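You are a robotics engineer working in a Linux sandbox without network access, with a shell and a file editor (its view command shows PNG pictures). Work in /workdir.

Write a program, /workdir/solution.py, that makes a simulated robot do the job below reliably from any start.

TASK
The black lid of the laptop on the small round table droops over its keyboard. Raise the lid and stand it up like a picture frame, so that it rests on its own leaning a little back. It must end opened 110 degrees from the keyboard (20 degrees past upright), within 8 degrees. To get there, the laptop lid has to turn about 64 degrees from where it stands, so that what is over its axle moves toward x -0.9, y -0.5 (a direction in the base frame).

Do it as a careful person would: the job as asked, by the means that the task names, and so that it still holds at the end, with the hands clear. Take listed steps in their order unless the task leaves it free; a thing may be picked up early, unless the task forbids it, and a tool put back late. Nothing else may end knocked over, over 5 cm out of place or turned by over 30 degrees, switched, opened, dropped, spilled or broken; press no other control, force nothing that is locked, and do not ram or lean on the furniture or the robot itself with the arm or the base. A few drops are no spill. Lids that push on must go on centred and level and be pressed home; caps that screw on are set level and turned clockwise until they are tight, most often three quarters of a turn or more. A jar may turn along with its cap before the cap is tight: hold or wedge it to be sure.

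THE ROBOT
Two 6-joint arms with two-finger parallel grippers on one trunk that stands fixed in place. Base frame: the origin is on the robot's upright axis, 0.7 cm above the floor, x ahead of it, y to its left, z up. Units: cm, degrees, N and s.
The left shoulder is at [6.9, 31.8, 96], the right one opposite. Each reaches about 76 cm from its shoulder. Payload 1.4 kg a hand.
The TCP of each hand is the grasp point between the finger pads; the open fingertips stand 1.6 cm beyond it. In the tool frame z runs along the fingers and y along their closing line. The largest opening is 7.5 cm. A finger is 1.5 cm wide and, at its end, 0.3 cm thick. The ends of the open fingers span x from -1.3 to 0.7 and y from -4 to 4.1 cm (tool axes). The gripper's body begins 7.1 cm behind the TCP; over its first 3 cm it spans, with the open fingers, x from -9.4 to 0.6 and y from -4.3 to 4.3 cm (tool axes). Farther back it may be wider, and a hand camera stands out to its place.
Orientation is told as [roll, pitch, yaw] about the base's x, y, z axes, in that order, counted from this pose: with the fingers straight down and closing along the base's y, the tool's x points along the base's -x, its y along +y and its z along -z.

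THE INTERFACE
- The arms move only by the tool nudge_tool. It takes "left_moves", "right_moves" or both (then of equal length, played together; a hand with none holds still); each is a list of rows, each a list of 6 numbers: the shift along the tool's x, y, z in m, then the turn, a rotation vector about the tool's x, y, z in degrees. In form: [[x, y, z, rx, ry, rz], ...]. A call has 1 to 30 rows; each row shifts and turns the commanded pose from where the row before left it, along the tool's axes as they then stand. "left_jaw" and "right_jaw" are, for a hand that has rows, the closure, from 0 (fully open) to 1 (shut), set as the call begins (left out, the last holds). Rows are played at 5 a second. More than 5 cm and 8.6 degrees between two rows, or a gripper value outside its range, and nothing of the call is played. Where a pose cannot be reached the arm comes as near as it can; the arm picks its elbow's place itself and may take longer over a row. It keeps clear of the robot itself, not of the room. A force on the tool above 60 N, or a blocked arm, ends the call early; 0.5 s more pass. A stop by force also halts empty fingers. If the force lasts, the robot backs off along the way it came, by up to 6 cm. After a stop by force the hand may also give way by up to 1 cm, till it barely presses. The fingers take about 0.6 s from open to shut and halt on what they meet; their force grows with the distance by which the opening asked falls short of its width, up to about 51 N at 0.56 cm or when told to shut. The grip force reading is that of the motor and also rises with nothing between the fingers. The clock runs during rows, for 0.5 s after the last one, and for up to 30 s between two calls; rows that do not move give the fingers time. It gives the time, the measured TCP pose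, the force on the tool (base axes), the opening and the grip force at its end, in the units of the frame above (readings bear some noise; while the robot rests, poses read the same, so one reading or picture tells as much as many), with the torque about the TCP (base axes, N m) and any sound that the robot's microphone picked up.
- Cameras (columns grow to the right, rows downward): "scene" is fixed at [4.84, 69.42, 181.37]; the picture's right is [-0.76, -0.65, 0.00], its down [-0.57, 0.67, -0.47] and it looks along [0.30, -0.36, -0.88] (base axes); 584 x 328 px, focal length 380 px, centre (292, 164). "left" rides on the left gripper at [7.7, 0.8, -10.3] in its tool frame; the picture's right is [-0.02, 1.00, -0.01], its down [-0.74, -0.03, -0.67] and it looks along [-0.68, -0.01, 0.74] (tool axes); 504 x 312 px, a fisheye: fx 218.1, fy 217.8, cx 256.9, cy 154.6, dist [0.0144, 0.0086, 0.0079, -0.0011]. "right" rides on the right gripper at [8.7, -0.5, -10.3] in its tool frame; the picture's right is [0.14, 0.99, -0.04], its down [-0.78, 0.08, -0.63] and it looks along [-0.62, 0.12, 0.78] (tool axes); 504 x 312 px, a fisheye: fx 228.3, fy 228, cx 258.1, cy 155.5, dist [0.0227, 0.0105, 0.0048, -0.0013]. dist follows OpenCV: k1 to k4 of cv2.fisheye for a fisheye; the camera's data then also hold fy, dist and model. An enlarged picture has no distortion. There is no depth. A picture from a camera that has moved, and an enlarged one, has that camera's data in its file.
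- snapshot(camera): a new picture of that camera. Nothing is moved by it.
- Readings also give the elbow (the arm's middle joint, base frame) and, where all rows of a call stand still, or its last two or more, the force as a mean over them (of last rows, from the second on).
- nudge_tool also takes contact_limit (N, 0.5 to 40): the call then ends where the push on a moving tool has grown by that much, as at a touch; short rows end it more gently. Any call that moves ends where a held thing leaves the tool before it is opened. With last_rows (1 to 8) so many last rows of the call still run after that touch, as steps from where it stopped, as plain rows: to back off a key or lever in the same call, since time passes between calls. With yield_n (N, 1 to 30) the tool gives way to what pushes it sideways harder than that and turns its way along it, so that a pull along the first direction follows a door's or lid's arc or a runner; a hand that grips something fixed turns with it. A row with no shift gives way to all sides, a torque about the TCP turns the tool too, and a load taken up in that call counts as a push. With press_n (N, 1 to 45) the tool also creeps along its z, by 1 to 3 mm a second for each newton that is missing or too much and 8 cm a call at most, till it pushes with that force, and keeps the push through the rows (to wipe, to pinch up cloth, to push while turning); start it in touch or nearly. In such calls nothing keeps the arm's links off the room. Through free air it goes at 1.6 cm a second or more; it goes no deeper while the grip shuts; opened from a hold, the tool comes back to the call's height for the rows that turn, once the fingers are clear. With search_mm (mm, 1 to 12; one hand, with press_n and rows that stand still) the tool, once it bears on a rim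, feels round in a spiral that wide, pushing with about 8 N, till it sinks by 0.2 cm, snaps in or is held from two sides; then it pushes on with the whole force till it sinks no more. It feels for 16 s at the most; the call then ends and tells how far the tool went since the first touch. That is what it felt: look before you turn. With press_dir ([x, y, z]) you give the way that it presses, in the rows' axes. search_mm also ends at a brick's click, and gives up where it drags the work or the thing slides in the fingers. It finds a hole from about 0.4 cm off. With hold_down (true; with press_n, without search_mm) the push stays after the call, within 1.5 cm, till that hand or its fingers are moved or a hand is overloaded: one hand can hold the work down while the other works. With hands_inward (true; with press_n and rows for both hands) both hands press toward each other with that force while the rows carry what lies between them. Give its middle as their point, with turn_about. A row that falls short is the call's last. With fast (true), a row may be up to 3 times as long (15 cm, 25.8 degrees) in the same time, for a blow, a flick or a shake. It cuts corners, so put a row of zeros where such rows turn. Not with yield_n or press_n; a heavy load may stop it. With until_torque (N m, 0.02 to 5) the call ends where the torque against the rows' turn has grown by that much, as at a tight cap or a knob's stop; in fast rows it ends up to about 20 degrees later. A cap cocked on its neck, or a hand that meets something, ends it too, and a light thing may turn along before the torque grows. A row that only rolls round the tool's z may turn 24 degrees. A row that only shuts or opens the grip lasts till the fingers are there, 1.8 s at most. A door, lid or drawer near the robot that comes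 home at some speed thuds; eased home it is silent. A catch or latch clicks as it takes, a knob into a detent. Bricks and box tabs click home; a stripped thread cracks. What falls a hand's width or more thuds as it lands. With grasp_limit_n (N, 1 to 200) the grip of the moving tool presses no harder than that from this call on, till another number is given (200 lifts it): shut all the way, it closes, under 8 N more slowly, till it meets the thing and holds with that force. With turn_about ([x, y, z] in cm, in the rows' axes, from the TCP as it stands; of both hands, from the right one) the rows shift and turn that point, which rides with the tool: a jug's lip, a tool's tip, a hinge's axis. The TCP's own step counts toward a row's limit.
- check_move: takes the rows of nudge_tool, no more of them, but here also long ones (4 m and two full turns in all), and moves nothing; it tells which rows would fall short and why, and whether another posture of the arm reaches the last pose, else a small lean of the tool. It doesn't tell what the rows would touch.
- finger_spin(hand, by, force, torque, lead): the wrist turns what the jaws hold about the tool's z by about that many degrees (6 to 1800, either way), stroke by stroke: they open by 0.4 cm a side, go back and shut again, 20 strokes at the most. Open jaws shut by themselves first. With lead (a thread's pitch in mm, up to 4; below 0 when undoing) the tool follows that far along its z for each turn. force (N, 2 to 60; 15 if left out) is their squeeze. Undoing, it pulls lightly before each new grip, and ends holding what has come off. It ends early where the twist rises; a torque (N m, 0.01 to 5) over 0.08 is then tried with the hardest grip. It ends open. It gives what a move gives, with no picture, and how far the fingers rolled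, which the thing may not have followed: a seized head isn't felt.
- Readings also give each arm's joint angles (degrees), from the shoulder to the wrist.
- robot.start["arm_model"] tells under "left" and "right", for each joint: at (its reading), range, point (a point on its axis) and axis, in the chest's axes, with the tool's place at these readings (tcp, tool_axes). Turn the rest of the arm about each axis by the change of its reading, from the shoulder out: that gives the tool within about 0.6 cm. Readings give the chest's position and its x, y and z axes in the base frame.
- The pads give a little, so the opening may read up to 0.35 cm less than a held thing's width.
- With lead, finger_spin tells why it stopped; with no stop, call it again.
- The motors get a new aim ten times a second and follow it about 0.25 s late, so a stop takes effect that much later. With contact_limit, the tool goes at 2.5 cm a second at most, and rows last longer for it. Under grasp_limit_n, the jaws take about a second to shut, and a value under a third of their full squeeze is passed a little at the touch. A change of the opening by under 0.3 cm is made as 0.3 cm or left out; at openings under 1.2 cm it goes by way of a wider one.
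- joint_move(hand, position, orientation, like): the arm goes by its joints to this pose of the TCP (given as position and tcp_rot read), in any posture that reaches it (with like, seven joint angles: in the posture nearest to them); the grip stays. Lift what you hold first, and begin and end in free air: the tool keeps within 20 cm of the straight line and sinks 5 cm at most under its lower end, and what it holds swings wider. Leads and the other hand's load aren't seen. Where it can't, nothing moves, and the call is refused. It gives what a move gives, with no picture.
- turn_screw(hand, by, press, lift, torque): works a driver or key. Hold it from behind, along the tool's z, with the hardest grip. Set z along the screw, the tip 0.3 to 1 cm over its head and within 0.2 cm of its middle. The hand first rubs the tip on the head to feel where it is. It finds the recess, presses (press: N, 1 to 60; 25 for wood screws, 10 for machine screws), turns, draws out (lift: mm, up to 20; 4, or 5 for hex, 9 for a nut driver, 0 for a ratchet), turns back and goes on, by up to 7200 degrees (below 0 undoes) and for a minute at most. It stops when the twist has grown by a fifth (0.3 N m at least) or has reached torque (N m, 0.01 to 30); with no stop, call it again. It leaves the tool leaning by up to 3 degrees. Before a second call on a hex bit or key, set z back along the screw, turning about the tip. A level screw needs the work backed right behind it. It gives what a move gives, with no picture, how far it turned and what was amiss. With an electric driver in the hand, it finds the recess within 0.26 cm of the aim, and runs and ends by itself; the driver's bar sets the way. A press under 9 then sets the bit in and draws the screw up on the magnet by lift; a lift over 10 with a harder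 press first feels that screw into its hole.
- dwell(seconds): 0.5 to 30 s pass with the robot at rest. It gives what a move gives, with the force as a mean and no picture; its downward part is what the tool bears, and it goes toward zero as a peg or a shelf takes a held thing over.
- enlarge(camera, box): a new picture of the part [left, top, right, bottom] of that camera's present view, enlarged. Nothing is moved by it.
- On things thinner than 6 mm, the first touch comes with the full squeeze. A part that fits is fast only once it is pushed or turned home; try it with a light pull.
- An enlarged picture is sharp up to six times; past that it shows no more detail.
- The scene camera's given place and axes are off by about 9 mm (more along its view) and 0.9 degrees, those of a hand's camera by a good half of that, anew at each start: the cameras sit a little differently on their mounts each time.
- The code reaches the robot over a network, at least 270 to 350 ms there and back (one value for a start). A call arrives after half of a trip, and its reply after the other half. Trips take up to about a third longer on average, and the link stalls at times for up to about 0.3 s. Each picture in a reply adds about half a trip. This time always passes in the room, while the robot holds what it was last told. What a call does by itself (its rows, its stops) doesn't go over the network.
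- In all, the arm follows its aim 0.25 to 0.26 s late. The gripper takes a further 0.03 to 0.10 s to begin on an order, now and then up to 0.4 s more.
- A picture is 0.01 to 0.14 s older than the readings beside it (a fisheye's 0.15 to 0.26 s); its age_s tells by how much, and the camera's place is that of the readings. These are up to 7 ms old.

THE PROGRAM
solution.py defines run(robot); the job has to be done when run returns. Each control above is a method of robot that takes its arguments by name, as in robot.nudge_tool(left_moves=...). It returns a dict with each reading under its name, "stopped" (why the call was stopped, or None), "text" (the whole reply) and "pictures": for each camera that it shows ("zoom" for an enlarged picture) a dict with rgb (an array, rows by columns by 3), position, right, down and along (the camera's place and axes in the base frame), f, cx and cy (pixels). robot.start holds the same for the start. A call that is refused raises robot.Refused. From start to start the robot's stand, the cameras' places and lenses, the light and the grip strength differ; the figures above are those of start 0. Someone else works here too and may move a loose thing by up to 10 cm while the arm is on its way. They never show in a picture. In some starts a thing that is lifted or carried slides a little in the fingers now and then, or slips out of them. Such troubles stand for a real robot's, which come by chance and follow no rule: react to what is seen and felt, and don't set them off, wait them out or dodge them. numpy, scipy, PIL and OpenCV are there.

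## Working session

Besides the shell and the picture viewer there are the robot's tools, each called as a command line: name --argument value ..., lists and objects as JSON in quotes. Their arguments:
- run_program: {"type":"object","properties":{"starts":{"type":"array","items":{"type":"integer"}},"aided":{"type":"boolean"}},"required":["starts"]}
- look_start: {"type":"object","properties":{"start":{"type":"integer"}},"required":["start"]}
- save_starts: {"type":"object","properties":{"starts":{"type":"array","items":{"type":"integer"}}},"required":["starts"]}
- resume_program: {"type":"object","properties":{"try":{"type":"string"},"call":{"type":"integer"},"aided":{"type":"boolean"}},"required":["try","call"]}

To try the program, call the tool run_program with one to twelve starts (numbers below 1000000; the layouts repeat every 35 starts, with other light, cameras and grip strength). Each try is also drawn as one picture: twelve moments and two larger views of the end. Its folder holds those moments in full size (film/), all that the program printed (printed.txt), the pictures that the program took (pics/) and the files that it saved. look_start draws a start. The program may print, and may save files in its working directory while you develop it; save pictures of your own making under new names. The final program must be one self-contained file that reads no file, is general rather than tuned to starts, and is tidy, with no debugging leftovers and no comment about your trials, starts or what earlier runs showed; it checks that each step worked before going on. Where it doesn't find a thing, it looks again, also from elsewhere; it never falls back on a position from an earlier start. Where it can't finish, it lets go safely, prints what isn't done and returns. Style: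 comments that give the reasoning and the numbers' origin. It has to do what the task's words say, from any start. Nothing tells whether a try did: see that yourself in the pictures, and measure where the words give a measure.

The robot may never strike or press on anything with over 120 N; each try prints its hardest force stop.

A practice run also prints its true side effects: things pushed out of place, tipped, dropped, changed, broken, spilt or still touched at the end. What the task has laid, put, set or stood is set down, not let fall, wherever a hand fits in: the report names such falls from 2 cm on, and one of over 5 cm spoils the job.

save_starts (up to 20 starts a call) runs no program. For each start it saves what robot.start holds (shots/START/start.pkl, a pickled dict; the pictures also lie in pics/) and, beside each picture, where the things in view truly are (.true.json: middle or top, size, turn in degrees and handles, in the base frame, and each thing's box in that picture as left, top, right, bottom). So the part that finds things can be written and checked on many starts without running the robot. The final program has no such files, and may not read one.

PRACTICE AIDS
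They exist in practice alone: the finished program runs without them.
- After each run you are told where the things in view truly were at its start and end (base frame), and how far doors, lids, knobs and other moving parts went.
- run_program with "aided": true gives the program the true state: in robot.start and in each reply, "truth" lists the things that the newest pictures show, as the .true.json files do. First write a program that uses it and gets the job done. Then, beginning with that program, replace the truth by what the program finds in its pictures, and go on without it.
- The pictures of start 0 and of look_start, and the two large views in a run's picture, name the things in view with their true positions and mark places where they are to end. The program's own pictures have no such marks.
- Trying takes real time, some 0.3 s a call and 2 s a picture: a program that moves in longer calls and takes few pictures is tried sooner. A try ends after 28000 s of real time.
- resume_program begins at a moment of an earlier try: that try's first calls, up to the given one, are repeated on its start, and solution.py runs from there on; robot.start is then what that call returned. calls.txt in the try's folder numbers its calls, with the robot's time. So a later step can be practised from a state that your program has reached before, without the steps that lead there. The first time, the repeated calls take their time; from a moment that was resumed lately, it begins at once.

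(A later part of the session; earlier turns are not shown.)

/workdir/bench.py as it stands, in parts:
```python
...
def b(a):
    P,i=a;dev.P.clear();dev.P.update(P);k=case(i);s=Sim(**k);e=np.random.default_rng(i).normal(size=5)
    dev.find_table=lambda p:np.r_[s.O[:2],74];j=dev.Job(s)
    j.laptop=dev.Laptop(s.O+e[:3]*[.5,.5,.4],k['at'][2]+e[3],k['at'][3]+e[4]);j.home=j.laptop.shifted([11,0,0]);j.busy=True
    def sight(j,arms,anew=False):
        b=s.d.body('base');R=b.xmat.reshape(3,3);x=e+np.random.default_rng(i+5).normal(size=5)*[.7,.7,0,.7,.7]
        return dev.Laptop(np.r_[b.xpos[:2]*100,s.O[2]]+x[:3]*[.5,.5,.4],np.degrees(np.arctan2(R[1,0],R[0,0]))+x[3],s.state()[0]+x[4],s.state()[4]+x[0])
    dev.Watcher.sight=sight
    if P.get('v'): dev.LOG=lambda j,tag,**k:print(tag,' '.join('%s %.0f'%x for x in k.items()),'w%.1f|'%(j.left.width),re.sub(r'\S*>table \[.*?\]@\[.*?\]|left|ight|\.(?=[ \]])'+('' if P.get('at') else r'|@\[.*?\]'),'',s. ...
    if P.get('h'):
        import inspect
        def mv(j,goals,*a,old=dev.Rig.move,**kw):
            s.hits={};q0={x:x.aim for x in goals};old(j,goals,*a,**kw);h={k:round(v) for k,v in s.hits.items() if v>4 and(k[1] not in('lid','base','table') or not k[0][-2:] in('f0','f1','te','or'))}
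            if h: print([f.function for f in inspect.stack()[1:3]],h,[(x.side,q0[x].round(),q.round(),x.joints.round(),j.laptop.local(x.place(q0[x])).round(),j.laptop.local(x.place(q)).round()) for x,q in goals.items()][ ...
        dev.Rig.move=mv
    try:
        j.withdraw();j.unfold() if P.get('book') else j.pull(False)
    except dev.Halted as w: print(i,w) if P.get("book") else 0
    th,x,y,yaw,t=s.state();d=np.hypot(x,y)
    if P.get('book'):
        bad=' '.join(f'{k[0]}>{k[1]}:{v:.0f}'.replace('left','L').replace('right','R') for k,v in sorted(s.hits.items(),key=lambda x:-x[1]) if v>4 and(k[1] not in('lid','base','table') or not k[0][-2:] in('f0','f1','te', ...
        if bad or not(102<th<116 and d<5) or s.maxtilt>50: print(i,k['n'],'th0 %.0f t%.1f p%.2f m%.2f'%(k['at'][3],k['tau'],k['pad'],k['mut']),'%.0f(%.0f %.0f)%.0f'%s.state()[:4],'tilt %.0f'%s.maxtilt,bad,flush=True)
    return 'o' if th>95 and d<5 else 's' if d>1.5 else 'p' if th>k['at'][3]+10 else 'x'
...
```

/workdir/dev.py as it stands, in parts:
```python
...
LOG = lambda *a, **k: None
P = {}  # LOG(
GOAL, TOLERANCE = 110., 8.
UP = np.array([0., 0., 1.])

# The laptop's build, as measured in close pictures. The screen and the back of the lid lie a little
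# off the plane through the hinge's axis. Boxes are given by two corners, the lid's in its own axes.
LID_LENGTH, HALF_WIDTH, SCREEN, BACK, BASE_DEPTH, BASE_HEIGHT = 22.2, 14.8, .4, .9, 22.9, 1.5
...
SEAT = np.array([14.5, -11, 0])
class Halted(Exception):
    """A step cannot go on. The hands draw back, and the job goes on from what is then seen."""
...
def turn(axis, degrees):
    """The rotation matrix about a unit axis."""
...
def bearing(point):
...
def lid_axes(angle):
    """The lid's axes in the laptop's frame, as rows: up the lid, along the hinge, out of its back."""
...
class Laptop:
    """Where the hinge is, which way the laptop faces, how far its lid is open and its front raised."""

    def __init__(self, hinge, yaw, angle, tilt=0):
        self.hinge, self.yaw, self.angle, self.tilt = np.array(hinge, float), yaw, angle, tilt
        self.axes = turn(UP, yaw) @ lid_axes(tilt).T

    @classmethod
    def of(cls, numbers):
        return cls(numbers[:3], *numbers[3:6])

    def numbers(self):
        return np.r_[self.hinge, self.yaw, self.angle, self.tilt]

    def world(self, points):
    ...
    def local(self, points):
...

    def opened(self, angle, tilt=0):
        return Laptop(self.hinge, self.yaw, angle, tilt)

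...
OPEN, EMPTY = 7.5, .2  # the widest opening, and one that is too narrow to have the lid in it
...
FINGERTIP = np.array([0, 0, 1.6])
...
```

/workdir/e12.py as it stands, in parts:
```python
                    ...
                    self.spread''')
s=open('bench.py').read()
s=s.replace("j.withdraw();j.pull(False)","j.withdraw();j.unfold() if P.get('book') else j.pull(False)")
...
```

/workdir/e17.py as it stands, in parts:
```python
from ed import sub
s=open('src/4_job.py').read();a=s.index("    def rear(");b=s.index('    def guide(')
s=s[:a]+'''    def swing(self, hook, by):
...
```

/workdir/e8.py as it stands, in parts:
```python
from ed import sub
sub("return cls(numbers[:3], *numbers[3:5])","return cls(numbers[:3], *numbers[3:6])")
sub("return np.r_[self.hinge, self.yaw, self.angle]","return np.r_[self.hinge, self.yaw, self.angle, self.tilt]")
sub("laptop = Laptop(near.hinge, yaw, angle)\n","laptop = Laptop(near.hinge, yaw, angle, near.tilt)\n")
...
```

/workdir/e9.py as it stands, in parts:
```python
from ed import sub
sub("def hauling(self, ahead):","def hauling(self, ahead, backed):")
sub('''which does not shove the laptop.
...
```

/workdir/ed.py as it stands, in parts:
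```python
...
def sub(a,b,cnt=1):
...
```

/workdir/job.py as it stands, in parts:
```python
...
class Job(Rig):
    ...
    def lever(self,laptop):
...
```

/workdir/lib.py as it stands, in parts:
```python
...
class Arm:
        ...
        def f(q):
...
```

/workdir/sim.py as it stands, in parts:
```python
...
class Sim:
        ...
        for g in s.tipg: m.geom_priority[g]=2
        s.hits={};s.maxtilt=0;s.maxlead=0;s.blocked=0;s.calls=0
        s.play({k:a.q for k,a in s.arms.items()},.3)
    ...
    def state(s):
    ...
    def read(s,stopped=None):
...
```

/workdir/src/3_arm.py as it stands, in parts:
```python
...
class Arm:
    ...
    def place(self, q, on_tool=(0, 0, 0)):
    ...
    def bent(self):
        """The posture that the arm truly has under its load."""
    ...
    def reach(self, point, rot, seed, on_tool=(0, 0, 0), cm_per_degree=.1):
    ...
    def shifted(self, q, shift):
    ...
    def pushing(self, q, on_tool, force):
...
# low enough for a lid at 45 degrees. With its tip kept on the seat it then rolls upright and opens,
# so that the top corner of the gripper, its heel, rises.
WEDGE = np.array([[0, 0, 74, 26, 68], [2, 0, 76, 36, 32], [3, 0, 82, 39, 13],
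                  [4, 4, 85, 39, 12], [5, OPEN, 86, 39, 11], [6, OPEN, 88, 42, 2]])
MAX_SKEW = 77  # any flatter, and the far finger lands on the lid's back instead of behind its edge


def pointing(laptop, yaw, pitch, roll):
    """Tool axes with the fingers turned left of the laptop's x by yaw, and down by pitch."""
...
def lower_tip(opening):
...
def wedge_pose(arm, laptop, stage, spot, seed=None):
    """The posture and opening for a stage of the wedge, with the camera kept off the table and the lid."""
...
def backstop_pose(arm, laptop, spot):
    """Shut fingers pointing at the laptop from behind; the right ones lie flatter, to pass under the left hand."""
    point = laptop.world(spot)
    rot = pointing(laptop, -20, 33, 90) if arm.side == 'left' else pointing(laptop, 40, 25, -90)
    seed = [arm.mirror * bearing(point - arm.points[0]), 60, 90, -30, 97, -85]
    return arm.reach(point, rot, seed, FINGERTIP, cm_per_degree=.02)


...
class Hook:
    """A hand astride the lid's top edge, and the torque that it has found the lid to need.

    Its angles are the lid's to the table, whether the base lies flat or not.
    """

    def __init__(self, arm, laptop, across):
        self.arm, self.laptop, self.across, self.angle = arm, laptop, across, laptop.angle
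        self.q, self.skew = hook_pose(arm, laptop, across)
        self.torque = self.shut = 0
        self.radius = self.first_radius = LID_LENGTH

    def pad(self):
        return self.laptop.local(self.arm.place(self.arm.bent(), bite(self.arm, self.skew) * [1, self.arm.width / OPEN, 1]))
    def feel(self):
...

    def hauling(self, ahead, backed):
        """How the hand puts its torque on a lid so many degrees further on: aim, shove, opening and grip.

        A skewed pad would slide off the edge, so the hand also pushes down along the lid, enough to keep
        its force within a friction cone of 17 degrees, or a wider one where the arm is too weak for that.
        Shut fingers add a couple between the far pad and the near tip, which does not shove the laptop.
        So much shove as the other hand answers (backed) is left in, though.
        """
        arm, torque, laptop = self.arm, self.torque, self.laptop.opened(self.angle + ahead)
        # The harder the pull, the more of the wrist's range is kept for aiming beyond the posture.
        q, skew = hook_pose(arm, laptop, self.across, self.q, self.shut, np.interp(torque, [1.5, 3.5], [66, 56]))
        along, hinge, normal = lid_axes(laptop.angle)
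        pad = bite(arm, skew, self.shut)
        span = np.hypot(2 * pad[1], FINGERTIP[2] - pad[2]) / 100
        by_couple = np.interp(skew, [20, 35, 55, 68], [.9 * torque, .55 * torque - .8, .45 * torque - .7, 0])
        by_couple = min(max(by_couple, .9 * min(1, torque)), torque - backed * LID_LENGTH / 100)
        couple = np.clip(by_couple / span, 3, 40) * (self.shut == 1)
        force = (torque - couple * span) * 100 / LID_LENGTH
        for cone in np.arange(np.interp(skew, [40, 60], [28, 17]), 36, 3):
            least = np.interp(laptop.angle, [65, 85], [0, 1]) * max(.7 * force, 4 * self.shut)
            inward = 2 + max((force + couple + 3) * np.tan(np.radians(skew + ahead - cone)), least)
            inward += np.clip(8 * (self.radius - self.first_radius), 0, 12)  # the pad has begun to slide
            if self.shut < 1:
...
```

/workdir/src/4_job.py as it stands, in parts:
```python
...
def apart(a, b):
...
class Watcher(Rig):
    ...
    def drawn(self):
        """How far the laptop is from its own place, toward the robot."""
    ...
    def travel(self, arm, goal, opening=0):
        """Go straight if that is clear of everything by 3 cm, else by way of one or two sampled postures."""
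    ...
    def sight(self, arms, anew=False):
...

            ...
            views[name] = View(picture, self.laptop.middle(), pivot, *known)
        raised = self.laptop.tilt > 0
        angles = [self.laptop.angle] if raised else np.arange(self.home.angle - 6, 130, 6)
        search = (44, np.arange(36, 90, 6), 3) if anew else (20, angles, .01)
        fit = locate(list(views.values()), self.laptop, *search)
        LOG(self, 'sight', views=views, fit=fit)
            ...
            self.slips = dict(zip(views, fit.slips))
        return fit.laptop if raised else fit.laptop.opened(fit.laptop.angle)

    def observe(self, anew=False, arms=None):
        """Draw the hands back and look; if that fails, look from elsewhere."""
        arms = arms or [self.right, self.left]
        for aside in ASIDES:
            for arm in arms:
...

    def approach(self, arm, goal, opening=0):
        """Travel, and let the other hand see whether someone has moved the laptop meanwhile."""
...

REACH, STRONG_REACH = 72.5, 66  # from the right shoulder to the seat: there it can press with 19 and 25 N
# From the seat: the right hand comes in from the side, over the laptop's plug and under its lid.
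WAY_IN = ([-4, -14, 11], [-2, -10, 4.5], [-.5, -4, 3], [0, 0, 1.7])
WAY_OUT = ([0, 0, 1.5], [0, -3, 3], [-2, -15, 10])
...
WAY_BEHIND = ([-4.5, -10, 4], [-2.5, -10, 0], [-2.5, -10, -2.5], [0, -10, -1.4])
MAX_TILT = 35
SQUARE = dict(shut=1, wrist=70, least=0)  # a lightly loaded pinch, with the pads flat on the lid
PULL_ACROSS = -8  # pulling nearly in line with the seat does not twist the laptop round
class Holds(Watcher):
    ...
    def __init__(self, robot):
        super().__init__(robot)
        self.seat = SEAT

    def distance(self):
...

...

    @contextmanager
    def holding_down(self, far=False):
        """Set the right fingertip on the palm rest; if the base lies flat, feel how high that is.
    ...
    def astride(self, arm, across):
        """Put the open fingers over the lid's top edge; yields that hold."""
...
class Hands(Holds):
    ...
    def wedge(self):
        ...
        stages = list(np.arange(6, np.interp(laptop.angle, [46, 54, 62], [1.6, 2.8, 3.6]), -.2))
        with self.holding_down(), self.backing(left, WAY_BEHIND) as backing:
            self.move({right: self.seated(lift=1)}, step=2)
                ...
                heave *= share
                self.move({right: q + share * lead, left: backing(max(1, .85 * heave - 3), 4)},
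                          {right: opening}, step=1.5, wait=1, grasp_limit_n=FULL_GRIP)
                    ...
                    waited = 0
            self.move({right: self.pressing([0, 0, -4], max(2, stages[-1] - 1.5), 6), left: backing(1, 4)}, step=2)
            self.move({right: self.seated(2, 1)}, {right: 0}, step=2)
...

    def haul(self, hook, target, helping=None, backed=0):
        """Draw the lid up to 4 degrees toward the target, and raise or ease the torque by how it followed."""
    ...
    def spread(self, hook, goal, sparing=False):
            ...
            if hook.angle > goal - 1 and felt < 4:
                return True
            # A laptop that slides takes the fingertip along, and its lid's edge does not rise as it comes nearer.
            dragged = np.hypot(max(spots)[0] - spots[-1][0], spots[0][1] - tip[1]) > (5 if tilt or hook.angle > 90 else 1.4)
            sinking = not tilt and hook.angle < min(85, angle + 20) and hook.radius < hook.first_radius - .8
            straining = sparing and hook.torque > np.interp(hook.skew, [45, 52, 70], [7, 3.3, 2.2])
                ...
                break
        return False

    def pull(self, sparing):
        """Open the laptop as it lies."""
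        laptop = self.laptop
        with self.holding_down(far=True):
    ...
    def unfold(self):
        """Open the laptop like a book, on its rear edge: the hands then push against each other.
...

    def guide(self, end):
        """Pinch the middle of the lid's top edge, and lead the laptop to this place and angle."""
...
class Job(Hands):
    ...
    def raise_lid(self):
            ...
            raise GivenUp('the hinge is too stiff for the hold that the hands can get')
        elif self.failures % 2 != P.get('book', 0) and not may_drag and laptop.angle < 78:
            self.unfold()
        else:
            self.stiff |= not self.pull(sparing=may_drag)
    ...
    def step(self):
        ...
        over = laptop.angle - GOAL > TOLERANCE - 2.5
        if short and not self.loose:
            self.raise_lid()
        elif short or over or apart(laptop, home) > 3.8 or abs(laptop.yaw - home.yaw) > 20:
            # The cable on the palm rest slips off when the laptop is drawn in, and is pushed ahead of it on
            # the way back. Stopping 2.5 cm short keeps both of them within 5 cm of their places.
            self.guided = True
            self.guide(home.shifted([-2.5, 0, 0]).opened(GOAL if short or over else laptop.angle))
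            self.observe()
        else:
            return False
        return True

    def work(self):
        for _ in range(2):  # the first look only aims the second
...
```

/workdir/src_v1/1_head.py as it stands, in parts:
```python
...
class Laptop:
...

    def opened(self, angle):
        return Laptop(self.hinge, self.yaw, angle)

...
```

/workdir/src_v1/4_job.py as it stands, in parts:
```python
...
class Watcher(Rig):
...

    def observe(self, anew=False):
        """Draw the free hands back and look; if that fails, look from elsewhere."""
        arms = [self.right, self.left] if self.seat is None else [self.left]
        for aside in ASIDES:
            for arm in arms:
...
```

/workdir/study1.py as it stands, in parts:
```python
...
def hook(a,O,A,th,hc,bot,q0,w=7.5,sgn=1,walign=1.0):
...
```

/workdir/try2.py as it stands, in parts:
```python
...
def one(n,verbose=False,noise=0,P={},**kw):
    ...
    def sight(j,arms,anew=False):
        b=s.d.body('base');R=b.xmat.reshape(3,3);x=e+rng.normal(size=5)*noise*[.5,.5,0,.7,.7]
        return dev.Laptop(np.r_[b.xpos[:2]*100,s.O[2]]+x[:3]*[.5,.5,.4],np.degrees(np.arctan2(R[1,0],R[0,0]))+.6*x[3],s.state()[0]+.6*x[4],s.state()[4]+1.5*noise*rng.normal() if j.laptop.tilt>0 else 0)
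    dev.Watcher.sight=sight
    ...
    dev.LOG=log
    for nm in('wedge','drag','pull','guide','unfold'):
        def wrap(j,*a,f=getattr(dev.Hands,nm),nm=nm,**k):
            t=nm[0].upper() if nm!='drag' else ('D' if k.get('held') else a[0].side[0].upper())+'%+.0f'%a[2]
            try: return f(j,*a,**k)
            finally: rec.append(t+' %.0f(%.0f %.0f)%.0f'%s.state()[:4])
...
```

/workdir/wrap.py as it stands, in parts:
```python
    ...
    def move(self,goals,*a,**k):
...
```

View /workdir/runs/042_start42/film.png

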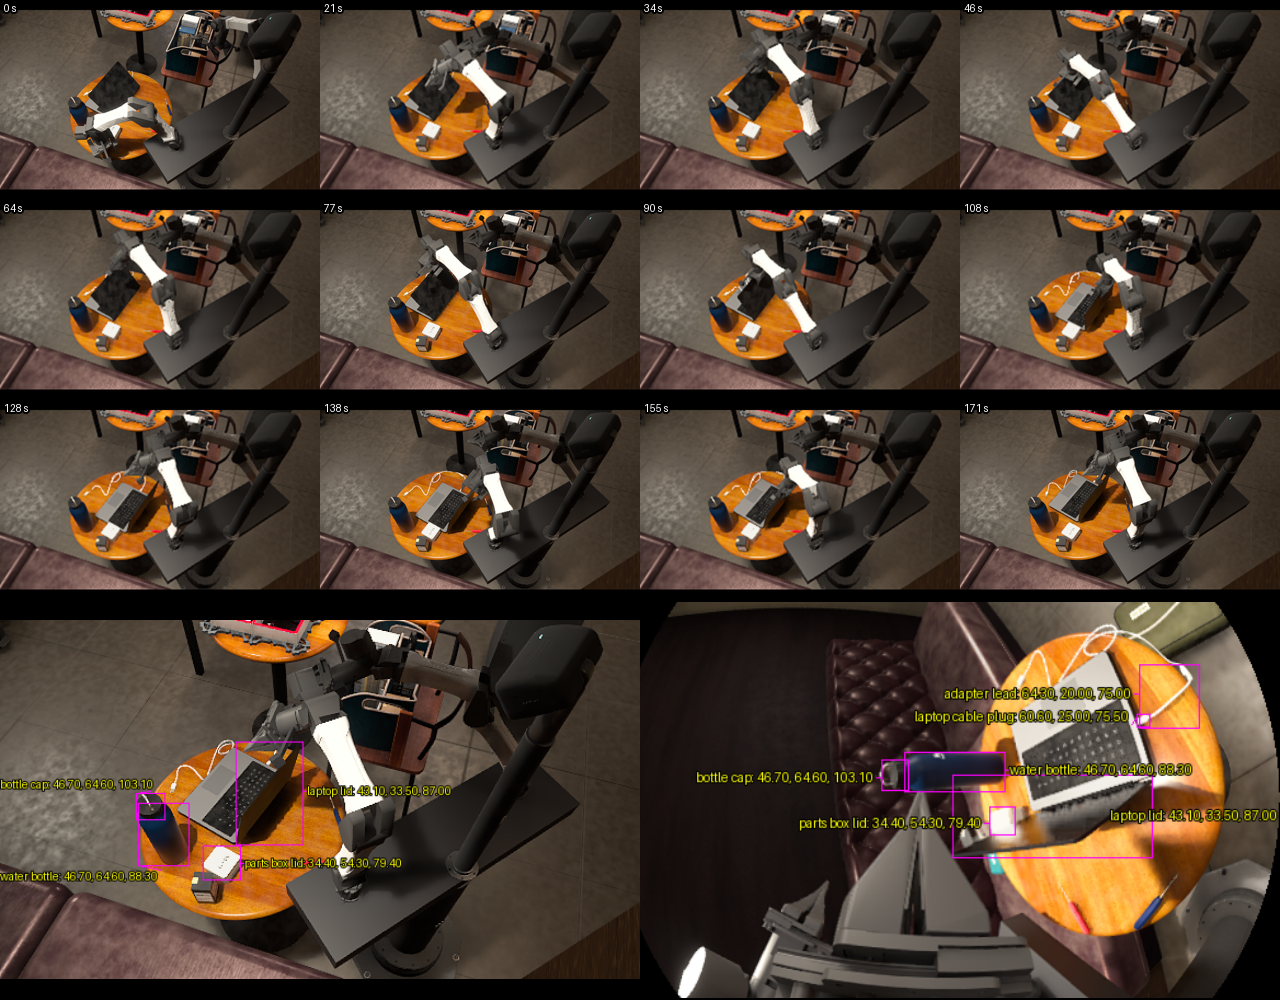

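```bash
cd /workdir && cp src_v1/2_see.py src/2_see.py && python - <<'E'
from ed import sub
import re
sub('''    """Where the hinge is, which way the laptop faces, how far its lid is open and its front raised."""

    def __init__(self, hinge, yaw, angle, tilt=0):
        self.hinge, self.yaw, self.angle, self.tilt = np.array(hinge, float), yaw, angle, tilt
        self.axes = turn(UP, yaw) @ lid_axes(tilt).T
''','''    """Where the hinge is, which way the laptop faces and how far its lid is open."""

    def __init__(self, hinge, yaw, angle):
        self.hinge, self.yaw, self.angle = np.array(hinge, float), yaw, angle
        self.axes = turn(UP, yaw)
''')
sub("*numbers[3:6])","*numbers[3:5])")
sub("self.yaw, self.angle, self.tilt]","self.yaw, self.angle]")
sub('''    def opened(self, angle, tilt=0):
        return Laptop(self.hinge, self.yaw, angle, tilt)''','''    def opened(self, angle):
        return Laptop(self.hinge, self.yaw, angle)''')
# postures
sub('''# so that the top corner of the gripper, its heel, rises.
WEDGE = np.array([[0, 0, 74, 26, 68], [2, 0, 76, 36, 32], [3, 0, 82, 39, 13],
                  [4, 4, 85, 39, 12], [5, OPEN, 86, 39, 11], [6, OPEN, 88, 42, 2]])
''','''# so that the top corner of the gripper, its heel, rises.
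WEDGE = np.array([[-1, 0, 76, 60, 52], [0, 0, 74, 26, 68], [2, 0, 76, 36, 32], [3, 0, 82, 39, 13],
                  [4, 4, 85, 39, 12], [5, OPEN, 86, 39, 11], [6, OPEN, 88, 42, 2]])
# Fingers that stand steeper than 50 degrees bear on their pads, with twice the friction of their bare
# tips, and the wrist has less to carry. That takes more reach, though.
STEEP, FLAT = -1, 0
''')
sub('''    """Shut fingers pointing at the laptop from behind; the right ones lie flatter, to pass under the left hand."""
    point = laptop.world(spot)
    rot = pointing(laptop, -20, 33, 90) if arm.side == 'left' else pointing(laptop, 40, 25, -90)
    seed = [arm.mirror * bearing(point - arm.points[0]), 60, 90, -30, 97, -85]
    return arm.reach(point, rot, seed, FINGERTIP, cm_per_degree=.02)
''','''    """Shut fingers pointing at the laptop from behind, low enough to pass under a lid that rises."""
    point = laptop.world(spot)
    seed = [arm.mirror * bearing(point - arm.points[0]), 60, 90, -30, 97, -85]
    return arm.reach(point, pointing(laptop, -20, 33, 90), seed, FINGERTIP, cm_per_degree=.02)
''')
sub('''    """A hand astride the lid's top edge, and the torque that it has found the lid to need.

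    Its angles are the lid's to the table, whether the base lies flat or not.
    """
''','''    """A hand astride the lid's top edge, and the torque that it has found the lid to need."""
''')
sub("def hauling(self, ahead, backed):","def hauling(self, ahead):")
sub('''its force within a friction cone of 17 degrees, or a wider one where the arm is too weak for that.
        Shut fingers add a couple between the far pad and the near tip, which does not shove the laptop.
        So much shove as the other hand answers (backed) is left in, though.
''','''its force within the pad's friction cone. That is taken as 17 degrees where the bite is shallow, as 28
        where a slide can be caught in time, and wider still where the arm is too weak for it.
        Shut fingers add a couple between the far pad and the near tip, which does not shove the laptop.
''')
sub('''        by_couple = min(max(by_couple, .9 * min(1, torque)), torque - backed * LID_LENGTH / 100)
        couple = np.clip(by_couple / span, 3, 40) * (self.shut == 1)
''','''        couple = np.clip(max(by_couple, .9 * min(1, torque)) / span, 3, 40) * (self.shut == 1)
''')
sub('''        raised = self.laptop.tilt > 0
        angles = [self.laptop.angle] if raised else np.arange(self.home.angle - 6, 130, 6)
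        search = (44, np.arange(36, 90, 6), 3) if anew else (20, angles, .01)
''','''        search = (44, np.arange(36, 90, 6), 3) if anew else (20, np.arange(36, 130, 6), .01)
''')
sub("        return fit.laptop if raised else fit.laptop.opened(fit.laptop.angle)\n","        return fit.laptop\n")
sub('''    def observe(self, anew=False, arms=None):
        """Draw the hands back and look; if that fails, look from elsewhere."""
        arms = arms or [self.right, self.left]
''','''    def observe(self, anew=False):
        """Draw the hands back and look; if that fails, look from elsewhere."""
        arms = [self.right, self.left]
''')
sub("MAX_TILT = 35\n","")
sub('''REACH, STRONG_REACH = 72.5, 66  # from the right shoulder to the seat: there it can press with 19 and 25 N
''','''# From the right shoulder to the seat: so far out it can press with 19 N, with 25 N, and with steep fingers.
REACH, STRONG_REACH, STEEP_REACH = 72.5, 66, 65
''')
s=open('src/4_job.py').read()
def cut(a,b,new):
    global s
    i=s.index(a);k=s.index(b,i);s=s[:i]+new+s[k:]
cut("        self.seat = SEAT\n","    @contextmanager\n    def astride",'''        self.seat, self.stance = SEAT, FLAT

    def distance(self):
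        return np.linalg.norm(self.laptop.world(SEAT) - self.right.points[1])

    def tip(self, laptop):
        return laptop.local(self.right.place(self.right.bent(), lower_tip(self.right.width)))

    def seated(self, stage=0, lift=0):
        return wedge_pose(self.right, self.laptop, self.stance + stage, self.seat + lift * UP)[0]

    def pressing(self, force, stage=0, opening=0):
        return self.right.pushing(self.seated(stage), lower_tip(opening), self.laptop.axes @ force)

    @contextmanager
    def holding_down(self, firmly=False):
        """Set the right fingertip on the palm rest, and feel how high that is.

        For a firm hold the fingers stand steep if they can. Once the laptop has been drawn from under
        the cable, they also bear further out, on a longer lever.
        """
        right, distance = self.right, self.distance()
        self.stance, reach = (STEEP, STEEP_REACH) if firmly and distance < STEEP_REACH else (FLAT, REACH - 1)
        self.seat = SEAT + [np.clip(reach - distance, 0, 2.5) * (firmly and self.drawn() > 8), 0, 0]
        outside, *way = (right.shifted(self.seated(), self.laptop.axes @ offset) for offset in WAY_IN)
        self.approach(right, outside)
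        try:
            for q in way:
                self.move({right: q}, step=1.7)
            self.move({right: self.pressing([0, 0, -12])}, step=1.5, wait=1)
            tip = self.tip(self.laptop)
            LOG(self, 'seated', st=self.stance, f=tip[0] * 10, h=tip[1] * 10, z=tip[2] * 10)
            if np.any(np.abs(tip - self.seat) > [4.5, 3, 3]):
                raise Halted('the fingertip has not found the palm rest')
            self.seat[2] = tip[2]
            yield
            self.move({right: self.pressing([0, 0, -2])}, step=2)  # lifted under load, it would drag the laptop
        finally:
            for offset in WAY_OUT:
                self.move({right: right.shifted(self.seated(), self.laptop.axes @ offset)}, {right: 0}, step=2)

    @contextmanager
    def backing(self):
        """Bring the shut left fingers up behind the base; yields their aim for a given push on it."""
        left, laptop = self.left, self.laptop
        outside, *way = (backstop_pose(left, laptop, spot) for spot in WAY_BEHIND)
        self.travel(left, outside)
        try:
            for q in way:
                self.move({left: q}, step=1.5)
            yield lambda push: left.pushing(way[-1], FINGERTIP, laptop.axes @ [push, 0, -4])
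        finally:
            for q in (way[0], outside):
                self.move({left: q}, step=2)

''')
s=s.replace("self.backing(left, WAY_BEHIND) as","self.backing() as").replace("backing(max(1, .85 * heave - 3), 4)","backing(max(1, .85 * heave - 3))").replace("backing(1, 4)","backing(1)")
cut("    def haul(self, hook","    def guide(self",'''    def haul(self, across, held=True, sparing=False):
        """Draw the lid up to the goal by its top edge; tells whether it got there.

        When it is held, the right fingertip presses the base flat and answers most of the left hand's shove.
        When sparing, it stops where a skewed hold would be apt to slip, since a better one is to be had.
        """
        left, laptop = self.left, self.laptop
        press, friction = (34, .42) if self.stance == STEEP else (30, .25)
        with self.astride(left, across) as hook:
            first, seat, strayed = hook.angle, self.tip(laptop), np.zeros(3)
            # Near the goal the felt angle's error stays as it is, so the seen angle can take it out.
            goal, widest, waited = GOAL + (first - laptop.angle) * (laptop.angle > 90), first, 0
            while hook.angle < goal - 1:
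                if hook.shut or hook.skew < 56 and hook.torque > .5:
                    hook.shut = min(1, hook.shut + .25)
                wanted, before = min(4, 1 + .6 * (goal - hook.angle)), hook.angle
                aim, shove, opening, grip = hook.hauling(wanted * np.interp(hook.skew, [40, 65], [1, .25]))
                goals = {left: aim}
                if held:
                    push = np.clip(2 + 1.7 * friction * shove - 4 * strayed[0], 0, friction * press)
                    goals[self.right] = self.pressing([push, 0, -press])
                self.move(goals, {left: opening}, step=1.5, wait=1, grasp_limit_n=grip)
                hook.feel()
                self.laptop, strayed = laptop.opened(hook.angle), (self.tip(laptop) - seat) * held
                # The arm gives 4 degrees to 1 N m, so this takes up two thirds of what the lid has lagged.
                change = np.clip(.16 * (.8 * wanted - hook.angle + before), -1, .15 if 0 < hook.shut < 1 else .55)
                hook.torque = np.clip(hook.torque + change, 0, 6.5 if held else 2)
                LOG(self, 'pull', s=hook.skew, T=hook.torque * 10, sh=shove, est=hook.angle, r=hook.radius * 10, f=10 * strayed[0], h=10 * strayed[1], z=10 * strayed[2])
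                widest, waited = (hook.angle, 0) if hook.angle > widest + 1 else (widest, waited + 1)
                # A laptop that slides takes the fingertip along, and its lid's edge comes nearer without rising.
                dragged = np.hypot(min(0, strayed[0]), strayed[1]) > (5 if hook.angle > 90 else 1.4) or strayed[2] > 1.5
                sinking = hook.angle < min(85, first + 20) and hook.radius < hook.first_radius - P.get('sink', .8)
                straining = sparing and hook.torque > np.interp(hook.skew, [45, 52, 70], [7, 3.3, 2.2])
                if dragged or sinking or straining or waited > 14 or not 17 < hook.radius < LID_LENGTH + 3.5:
                    return False
        return True

    def pull(self, sparing=False):
        """Set the lid to the goal while the base is held down; tells whether it got there."""
        with self.holding_down(firmly=True):
            self.move({self.right: self.pressing([2, 0, -28])}, step=1.5)
            if self.laptop.angle > GOAL:
                return self.guide(self.laptop.opened(GOAL))
            return self.haul(PULL_ACROSS, sparing=sparing)

''')
s=s.replace('''< .4:
                    break
''','''< .4:
                    return True
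        return False
''')
s=s.replace('''        elif self.failures % 2 != P.get('book', 0) and not may_drag and laptop.angle < 78:
            self.unfold()
''','')
cut("        if short and not self.loose:","        else:\n            return False",'''        if short and not self.loose:
            self.raise_lid()
            return True
        if short:
            self.loose = self.haul(0, held=False)
        elif over and not self.loose and self.distance() < REACH:
            self.pull()
        elif over or apart(laptop, home) > 3.8 or abs(laptop.yaw - home.yaw) > 20:
            # The cable on the palm rest slips off when the laptop is drawn in, and is pushed ahead of it on
            # the way back. Stopping 2.5 cm short keeps both of them within 5 cm of their places.
            self.guided = True
            self.guide(home.shifted([-2.5, 0, 0]).opened(GOAL if over or self.loose else laptop.angle))
''')
s=s.replace("            return False\n        return True\n\n    def work","            return False\n        self.observe()\n        return True\n\n    def work")
open('src/4_job.py','w').write(s)
for f in('try2.py','wrap.py'):
    t=open(f).read().replace("'guide','unfold')","'guide','haul')")
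    t=t.replace(",s.state()[4]+1.5*noise*rng.normal() if j.laptop.tilt>0 else 0","")
    t=t.replace("        def wrap(j,*a,f=getattr(dev.Hands,nm),nm=nm,**k):\n","        def wrap(j,*a,f=getattr(dev.Hands,nm),nm=nm,**k):\n            if nm=='haul' and k.get('held',True): return f(j,*a,**k)\n")
    open(f,'w').write(t)
t=open('bench.py').read().replace(",s.state()[4]+x[0]","").replace("j.unfold() if P.get('book') else ","");open('bench.py','w').write(t)
E
python build.py; sed -n 33p sim.py | cut -c200-700; sed -n 64,85p sim.py | cut -c1-220
```

```text
 damping="100"/>'+''.join(f'<geom name="{k}f{j}_{i}" type="mesh" mesh="f{j}{i}" {ct}/>' for i in range(4))+f'<geom name="{k}f{j}_p" type="box" pos="-.0015 {sg*.0006} -.004" size=".0075 .0008 .0197" friction="{pad} .002 .0001" {ct}/></body>'
        n=max(1,int(T/.02));q0={k:a.q.copy() for k,a in s.arms.items()}
        for i in range(n):
            for k,a in s.arms.items():
                a.q=q0[k]+(goal.get(k,q0[k])-q0[k])*(i+1)/n
                s.d.ctrl[s.ai[k]]=np.radians(a.q-a.at+s.off[k])
                s.w[k]+=np.clip(s.wg[k]-s.w[k],-.25,.25);j=s.m.actuator(k+'jaw');s.d.ctrl[j.id]=s.w[k]/200;j.forcerange[:]=[-2*s.gl[k],2*s.gl[k]]
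            mujoco.mj_step(s.m,s.d,10)
            for (g1,g2),fr in zip(s.d.contact.geom,s.d.contact.frame):
                for g in(g1,g2):
                    if g in s.tipg:
                        k,mu=s.tipg[g];s.m.geom_friction[g,0]=mu if abs(s.d.body(k+'tool').xmat[1::3]@fr[:3])>.65 else .02
        for (a,b),F in s.contacts().items(): s.hits[a,b]=max(s.hits.get((a,b),0),np.linalg.norm(F[0]))
        s.maxtilt=max(s.maxtilt,s.state()[4])
    def contacts(s):
        C={};f=np.zeros(6)
        for i in range(s.d.ncon):
            c=s.d.contact[i];a,b=s.m.geom(c.geom1).name,s.m.geom(c.geom2).name
            mujoco.mj_contactForce(s.m,s.d,i,f);F=c.frame.reshape(3,3).T@f[:3]
            if not a.startswith(('left','right')):a,b,F=b,a,-F
            if (a,b) in(('base','table'),('table','base')) or f[0]<.05:continue
            k=(a.split('_')[0],b);o=C.get(k,[np.zeros(3),np.zeros(3),0]);C[k]=[o[0]+F@s.A,o[1]+f[0]*((c.pos*100-s.O)@s.A),o[2]+f[0]]
        return {k:(v[0],v[1]/v[2]) for k,v in C.items()}
```

```bash
cd /workdir && python - <<'E'
t=open('sim.py').read()
t=t.replace("s.m.geom_friction[g,0]=mu if abs(","s.m.geom_friction[g,0]=s.pad*.9 if k=='right' and abs(s.d.body(k+'tool').xmat[2::3]@fr[:3])>.76 else mu if abs(").replace("        s.hits={};s.maxtilt=0","        s.pad=pad;s.hits={};s.maxtilt=0")
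open('sim.py','w').write(t)
t=open('bench.py').read().replace("if P.get('book'):\n","if P.get('b'):\n").replace('P.get("book")','P.get("b")');open('bench.py','w').write(t)
E
time python bench.py "[dict(b=1)]" "range(90)"
```

```text
0 19 th0 47 t2.0 p0.80 m0.16 107(-2 0)1 tilt 0 Rcam>lid:12
17 stopped (right hand): the arm was blocked
17 23 th0 66 t1.7 p0.47 m0.33 73(-0 0)-0 tilt 0 
6 7 th0 46 t2.8 p0.89 m0.25 107(-1 0)0 tilt 0 Rcam>lid:13
20 33 th0 67 t2.0 p0.58 m0.18 68(-5 0)2 tilt 0 
21 7 th0 46 t2.2 p0.70 m0.42 109(0 0)-0 tilt 0 Rcam>lid:14
9 7 th0 46 t3.6 p0.74 m0.36 108(-1 0)2 tilt 1 Rcam>lid:18 Rcam>table:7
23 1 th0 68 t1.2 p0.71 m0.18 119(0 -0)0 tilt 0 
25 12 th0 55 t3.0 p0.35 m0.20 55(2 -1)5 tilt 0 
26 33 th0 66 t2.4 p0.80 m0.17 67(-14 -1)-6 tilt 13 
38 8 th0 66 t2.3 p0.86 m0.42 87(0 -0)-1 tilt 0 
39 19 th0 47 t2.6 p0.67 m0.18 105(-2 0)-0 tilt 0 Rcam>lid:9
30 0 th0 46 t3.2 p0.78 m0.17 102(-3 0)3 tilt 0 Rcam>lid:7
41 18 th0 69 t2.7 p0.82 m0.18 82(-3 1)0 tilt 0 
43 12 th0 55 t4.3 p0.67 m0.15 56(2 -1)5 tilt 0 
44 18 th0 66 t2.9 p0.44 m0.27 66(-1 0)-1 tilt 0 
45 19 th0 47 t3.7 p0.63 m0.45 107(-2 1)5 tilt 1 Rcam>lid:10
48 0 th0 46 t3.5 p0.71 m0.31 107(-1 0)1 tilt 0 Rcam>lid:16
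60 0 th0 46 t4.1 p0.82 m0.16 46(-3 0)2 tilt 0 
62 11 th0 69 t1.6 p0.73 m0.46 76(-0 0)0 tilt 3 
63 7 th0 46 t3.1 p0.46 m0.20 47(-4 0)-1 tilt 0 Rcam>lid:7
53 23 th0 69 t2.9 p0.41 m0.24 72(-10 -2)-22 tilt 38 
54 7 th0 46 t3.2 p0.40 m0.17 47(-4 0)1 tilt 0 
66 19 th0 47 t3.3 p0.61 m0.17 48(-4 0)-2 tilt 0 
72 19 th0 47 t2.2 p0.74 m0.21 110(-0 0)-1 tilt 0 Rcam>lid:12
75 9 th0 64 t3.4 p0.86 m0.39 108(-1 1)3 tilt 0 Rcam>lid:15
76 17 th0 64 t4.0 p0.39 m0.40 64(0 0)1 tilt 0 
87 9 th0 64 t3.0 p0.59 m0.19 102(-2 -0)2 tilt 0 
77 1 th0 68 t1.7 p0.53 m0.21 119(0 0)1 tilt 0 
80 33 th0 65 t2.2 p0.67 m0.16 65(-13 0)-8 tilt 24 Rcam>table:5
81 0 th0 46 t3.3 p0.59 m0.56 107(0 -0)0 tilt 0 Rcam>lid:17
{'b': 1} 74 oooooooooooooooooososssooooooo oooooooosooooosooooooooooxoooo oooooxsosooopsxoosooxooooosooo
real	2m29.510s
user	4m39.673s
sys	0m0.180s
```

```bash
cd /workdir && python bench.py "[dict(v=1)]" "[26]" | cut -c1-200 | tail -9;  python bench.py "[dict(v=1)]" "[43]" | cut -c1-200 | tail -12; python bench.py "[dict(v=1)]" "[23]" | cut -c1-200 | tail -7; python bench.py "[dict(h=1)]" "[6]" | cut -c1-400
```

```text
pull s 23 T 13 sh 1 est 103 r 219 f 8 h -6 z -15 w3.7| th 66.4 d(-11.0 -0.9) yaw -3.6 tilt 6.0 f0>lid [-38 -0 1] f1>lid [40 1 -9]
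pull s 15 T 14 sh -1 est 106 r 223 f 8 h -6 z -15 w3.6| th 66.5 d(-11.1 -0.9) yaw -3.6 tilt 8.2 f0>lid [-39 -3 -8] f1>lid [40 4 0]
pull s 13 T 17 sh -2 est 107 r 226 f 8 h -6 z -15 w3.4| th 66.6 d(-11.1 -0.8) yaw -3.0 tilt 10.0 f0>lid [-47 -6 -12] f1>lid [49 7 1]
pull s 13 T 20 sh -2 est 107 r 227 f 8 h -6 z -15 w3.3| th 66.6 d(-11.0 -0.7) yaw -2.5 tilt 11.1 f0>lid [-51 -5 -19] f1>lid [53 6 8]
pull s 13 T 22 sh -2 est 108 r 228 f 8 h -6 z -15 w3.2| th 66.7 d(-11.1 -0.7) yaw -2.4 tilt 11.7 f0>lid [-51 -2 -20] f1>lid [53 3 6]
pull s 13 T 24 sh -1 est 108 r 229 f 8 h -6 z -15 w3.2| th 66.7 d(-11.1 -0.7) yaw -2.4 tilt 12.2 f0>lid [-51 -1 -21] f1>lid [53 2 6]
pull s 13 T 26 sh -0 est 109 r 230 f 8 h -6 z -15 w3.2| th 66.8 d(-11.1 -0.7) yaw -2.4 tilt 12.6 f0>lid [-50 -0 -23] f1>lid [52 1 7]
pull s 13 T 28 sh 0 est 109 r 230 f 8 h -6 z -15 w3.2| th 66.8 d(-11.1 -0.7) yaw -2.4 tilt 13.0 f0>lid [-49 0 -25] f1>lid [51 1 9]
off  w7.5| th 66.6 d(-13.7 -1.0) yaw -5.9 tilt 0.0 
pull s 62 T 3 sh 3 est 57 r 237 f -0 h 0 z -0 w7.5| th 55.3 d(0.0 -0.0) yaw -0.0 tilt 0.0 f0>lid [-7 1 -4] f1>lid [3 0 -2] rf1>base [2 1 -34]
pull s 59 T 8 sh 5 est 57 r 237 f -0 h 0 z -0 w7.5| th 55.3 d(0.0 -0.0) yaw -0.0 tilt 0.0 f0>lid [-9 1 -5] rf1>base [4 1 -34]
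pull s 57 T 13 sh 8 est 57 r 237 f -0 h -0 z -0 w7.5| th 55.4 d(0.0 -0.0) yaw -0.1 tilt 0.0 f0>lid [-12 2 -6] rf1>base [5 1 -33]
pull s 57 T 18 sh 11 est 57 r 237 f -0 h 0 z -0 w7.5| th 55.4 d(-0.0 0.0) yaw -0.0 tilt 0.0 f0>lid [-16 1 -6] rf1>base [8 0 -33]
pull s 57 T 23 sh 14 est 57 r 237 f -0 h 0 z -0 w7.5| th 55.4 d(-0.0 0.0) yaw 0.0 tilt 0.0 f0>lid [-17 2 -7] rf1>base [9 -0 -34]
pull s 57 T 28 sh 16 est 57 r 237 f -1 h 0 z -0 w7.5| th 55.5 d(-0.1 0.0) yaw 0.1 tilt 0.0 f0>lid [-19 3 -7] rf1>base [11 -1 -34]
pull s 57 T 32 sh 18 est 58 r 236 f -2 h 1 z -0 w7.5| th 55.5 d(-0.3 0.1) yaw 0.3 tilt 0.0 f0>lid [-20 3 -6] rf1>base [13 -1 -34]
pull s 56 T 36 sh 19 est 58 r 235 f -4 h 2 z -0 w7.5| th 55.6 d(-0.6 0.2) yaw 0.7 tilt 0.0 f0>lid [-20 2 -5] rf1>base [13 -1 -34]
pull s 55 T 40 sh 21 est 60 r 235 f -7 h 3 z -0 w7.5| th 55.6 d(-1.0 0.2) yaw 1.1 tilt 0.0 f0>lid [-20 1 -5] rf1>base [13 -1 -34]
pull s 55 T 41 sh 22 est 61 r 233 f -13 h 3 z -1 w7.2| th 55.7 d(-1.6 0.3) yaw 1.5 tilt 0.0 f0>lid [-21 1 -5] rf1>base [13 -1 -35]
pull s 54 T 43 sh 22 est 63 r 231 f -18 h 4 z -1 w6.7| th 55.8 d(-2.2 0.3) yaw 1.8 tilt 0.0 f0>lid [-21 1 -4] rf1>base [13 -1 -36]
off  w7.5| th 56.0 d(5.3 -1.0) yaw 12.3 tilt 0.0 rmotor>lid [-3 5 1] rf1>base [8 -5 -25]
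pull s 26 T 32 sh 2 est 97 r 238 f 1 h 0 z -0 w1.9| th 92.9 d(0.1 -0.0) yaw 0.2 tilt 0.0 f0>lid [-39 -1 -29] f1>lid [38 2 12] rf1>base [3 0 -31]
pull s 25 T 35 sh 3 est 98 r 238 f 1 h 0 z -0 w1.8| th 94.5 d(0.1 -0.0) yaw 0.2 tilt 0.0 f0>lid [-37 -0 -33] f1>lid [37 1 14] rf1>base [4 0 -32]
pull s 23 T 36 sh 4 est 100 r 239 f 1 h 0 z -0 w1.6| th 97.0 d(0.1 -0.0) yaw 0.2 tilt 0.0 f0>lid [-35 -1 -37] f1>lid [37 2 16] rf1>base [5 0 -32]
pull s 21 T 37 sh 4 est 103 r 239 f 1 h 0 z -0 w1.4| th 99.8 d(0.1 -0.0) yaw 0.2 tilt 0.0 f0>lid [-33 -2 -41] f1>lid [35 2 19] rf1>base [5 0 -32]
pull s 18 T 37 sh 3 est 106 r 240 f 1 h 0 z -0 w1.2| th 104.0 d(0.1 -0.0) yaw 0.2 tilt 0.0 f0>lid [-32 -2 -50] f1>lid [36 2 27] rf1>base [4 0 -32]
pull s 14 T 36 sh 2 est 109 r 240 f 1 h 0 z -0 w1.1| th 107.5 d(0.1 -0.0) yaw 0.2 tilt 0.0 f0>lid [-29 -2 -54] f1>lid [36 2 30] rf1>base [4 0 -31]
off  w7.5| th 118.8 d(0.2 -0.0) yaw 0.2 tilt 0.0 rf1>base [3 0 -31]
{'h': 1} 1 o  
['haul', 'pull'] {('rightcam', 'lid'): 5} ('right', array([ 38., 103.,  30.,  19.,  68.,  41.]), array([ 38., 103.,  30.,  19.,  68.,  41.]), array([38., 93., 25.,  4., 55., 46.]), array([  3., -19., -18.]), array([  3., -19., -18.]))
['haul', 'pull'] {('rightcam', 'lid'): 10} ('right', array([ 38., 103.,  30.,  19.,  68.,  41.]), array([ 38., 103.,  30.,  19.,  68.,  41.]), array([38., 93., 25.,  4., 55., 46.]), array([  3., -19., -18.]), array([  3., -19., -18.]))
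['haul', 'pull'] {('rightcam', 'lid'): 12} ('right', array([ 38., 103.,  30.,  19.,  68.,  41.]), array([ 38., 103.,  30.,  19.,  68.,  41.]), array([38., 93., 25.,  4., 55., 46.]), array([  3., -19., -18.]), array([  3., -19., -18.]))
['haul', 'pull'] {('rightcam', 'lid'): 12} ('right', array([ 38., 103.,  30.,  19.,  68.,  41.]), array([ 38., 103.,  30.,  19.,  68.,  41.]), array([38., 93., 25.,  4., 55., 46.]), array([  3., -19., -18.]), array([  3., -19., -18.]))
['haul', 'pull'] {('rightcam', 'lid'): 12} ('right', array([ 38., 103.,  30.,  19.,  68.,  41.]), array([ 38., 103.,  30.,  19.,  68.,  41.]), array([38., 93., 25.,  4., 54., 46.]), array([  3., -19., -18.]), array([  3., -19., -18.]))
['haul', 'pull'] {('rightcam', 'lid'): 12} ('right', array([ 38., 103.,  30.,  19.,  68.,  41.]), array([ 38., 103.,  30.,  19.,  68.,  41.]), array([38., 93., 25.,  4., 54., 46.]), array([  3., -19., -18.]), array([  3., -19., -18.]))
['haul', 'pull'] {('rightcam', 'lid'): 12} ('right', array([ 38., 103.,  30.,  19.,  68.,  41.]), array([ 38., 103.,  30.,  19.,  68.,  41.]), array([38., 93., 25.,  5., 54., 46.]), array([  3., -19., -18.]), array([  3., -19., -18.]))
['haul', 'pull'] {('rightcam', 'lid'): 13} ('right', array([ 38., 103.,  30.,  19.,  68.,  41.]), array([ 38., 103.,  30.,  19.,  68.,  41.]), array([38., 93., 25.,  5., 53., 45.]), array([  3., -19., -18.]), array([  3., -19., -18.]))
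['haul', 'pull'] {('rightcam', 'lid'): 13} ('right', array([ 38., 103.,  30.,  19.,  68.,  41.]), array([ 38., 103.,  30.,  19.,  68.,  41.]), array([38., 93., 25.,  5., 53., 44.]), array([  3., -19., -18.]), array([  3., -19., -18.]))
['haul', 'pull'] {('rightcam', 'lid'): 6} ('right', array([ 38., 103.,  30.,  19.,  68.,  41.]), array([ 38., 103.,  30.,  20.,  66.,  41.]), array([38., 93., 25.,  5., 53., 45.]), array([  3., -19., -18.]), array([  2., -18., -18.]))
```

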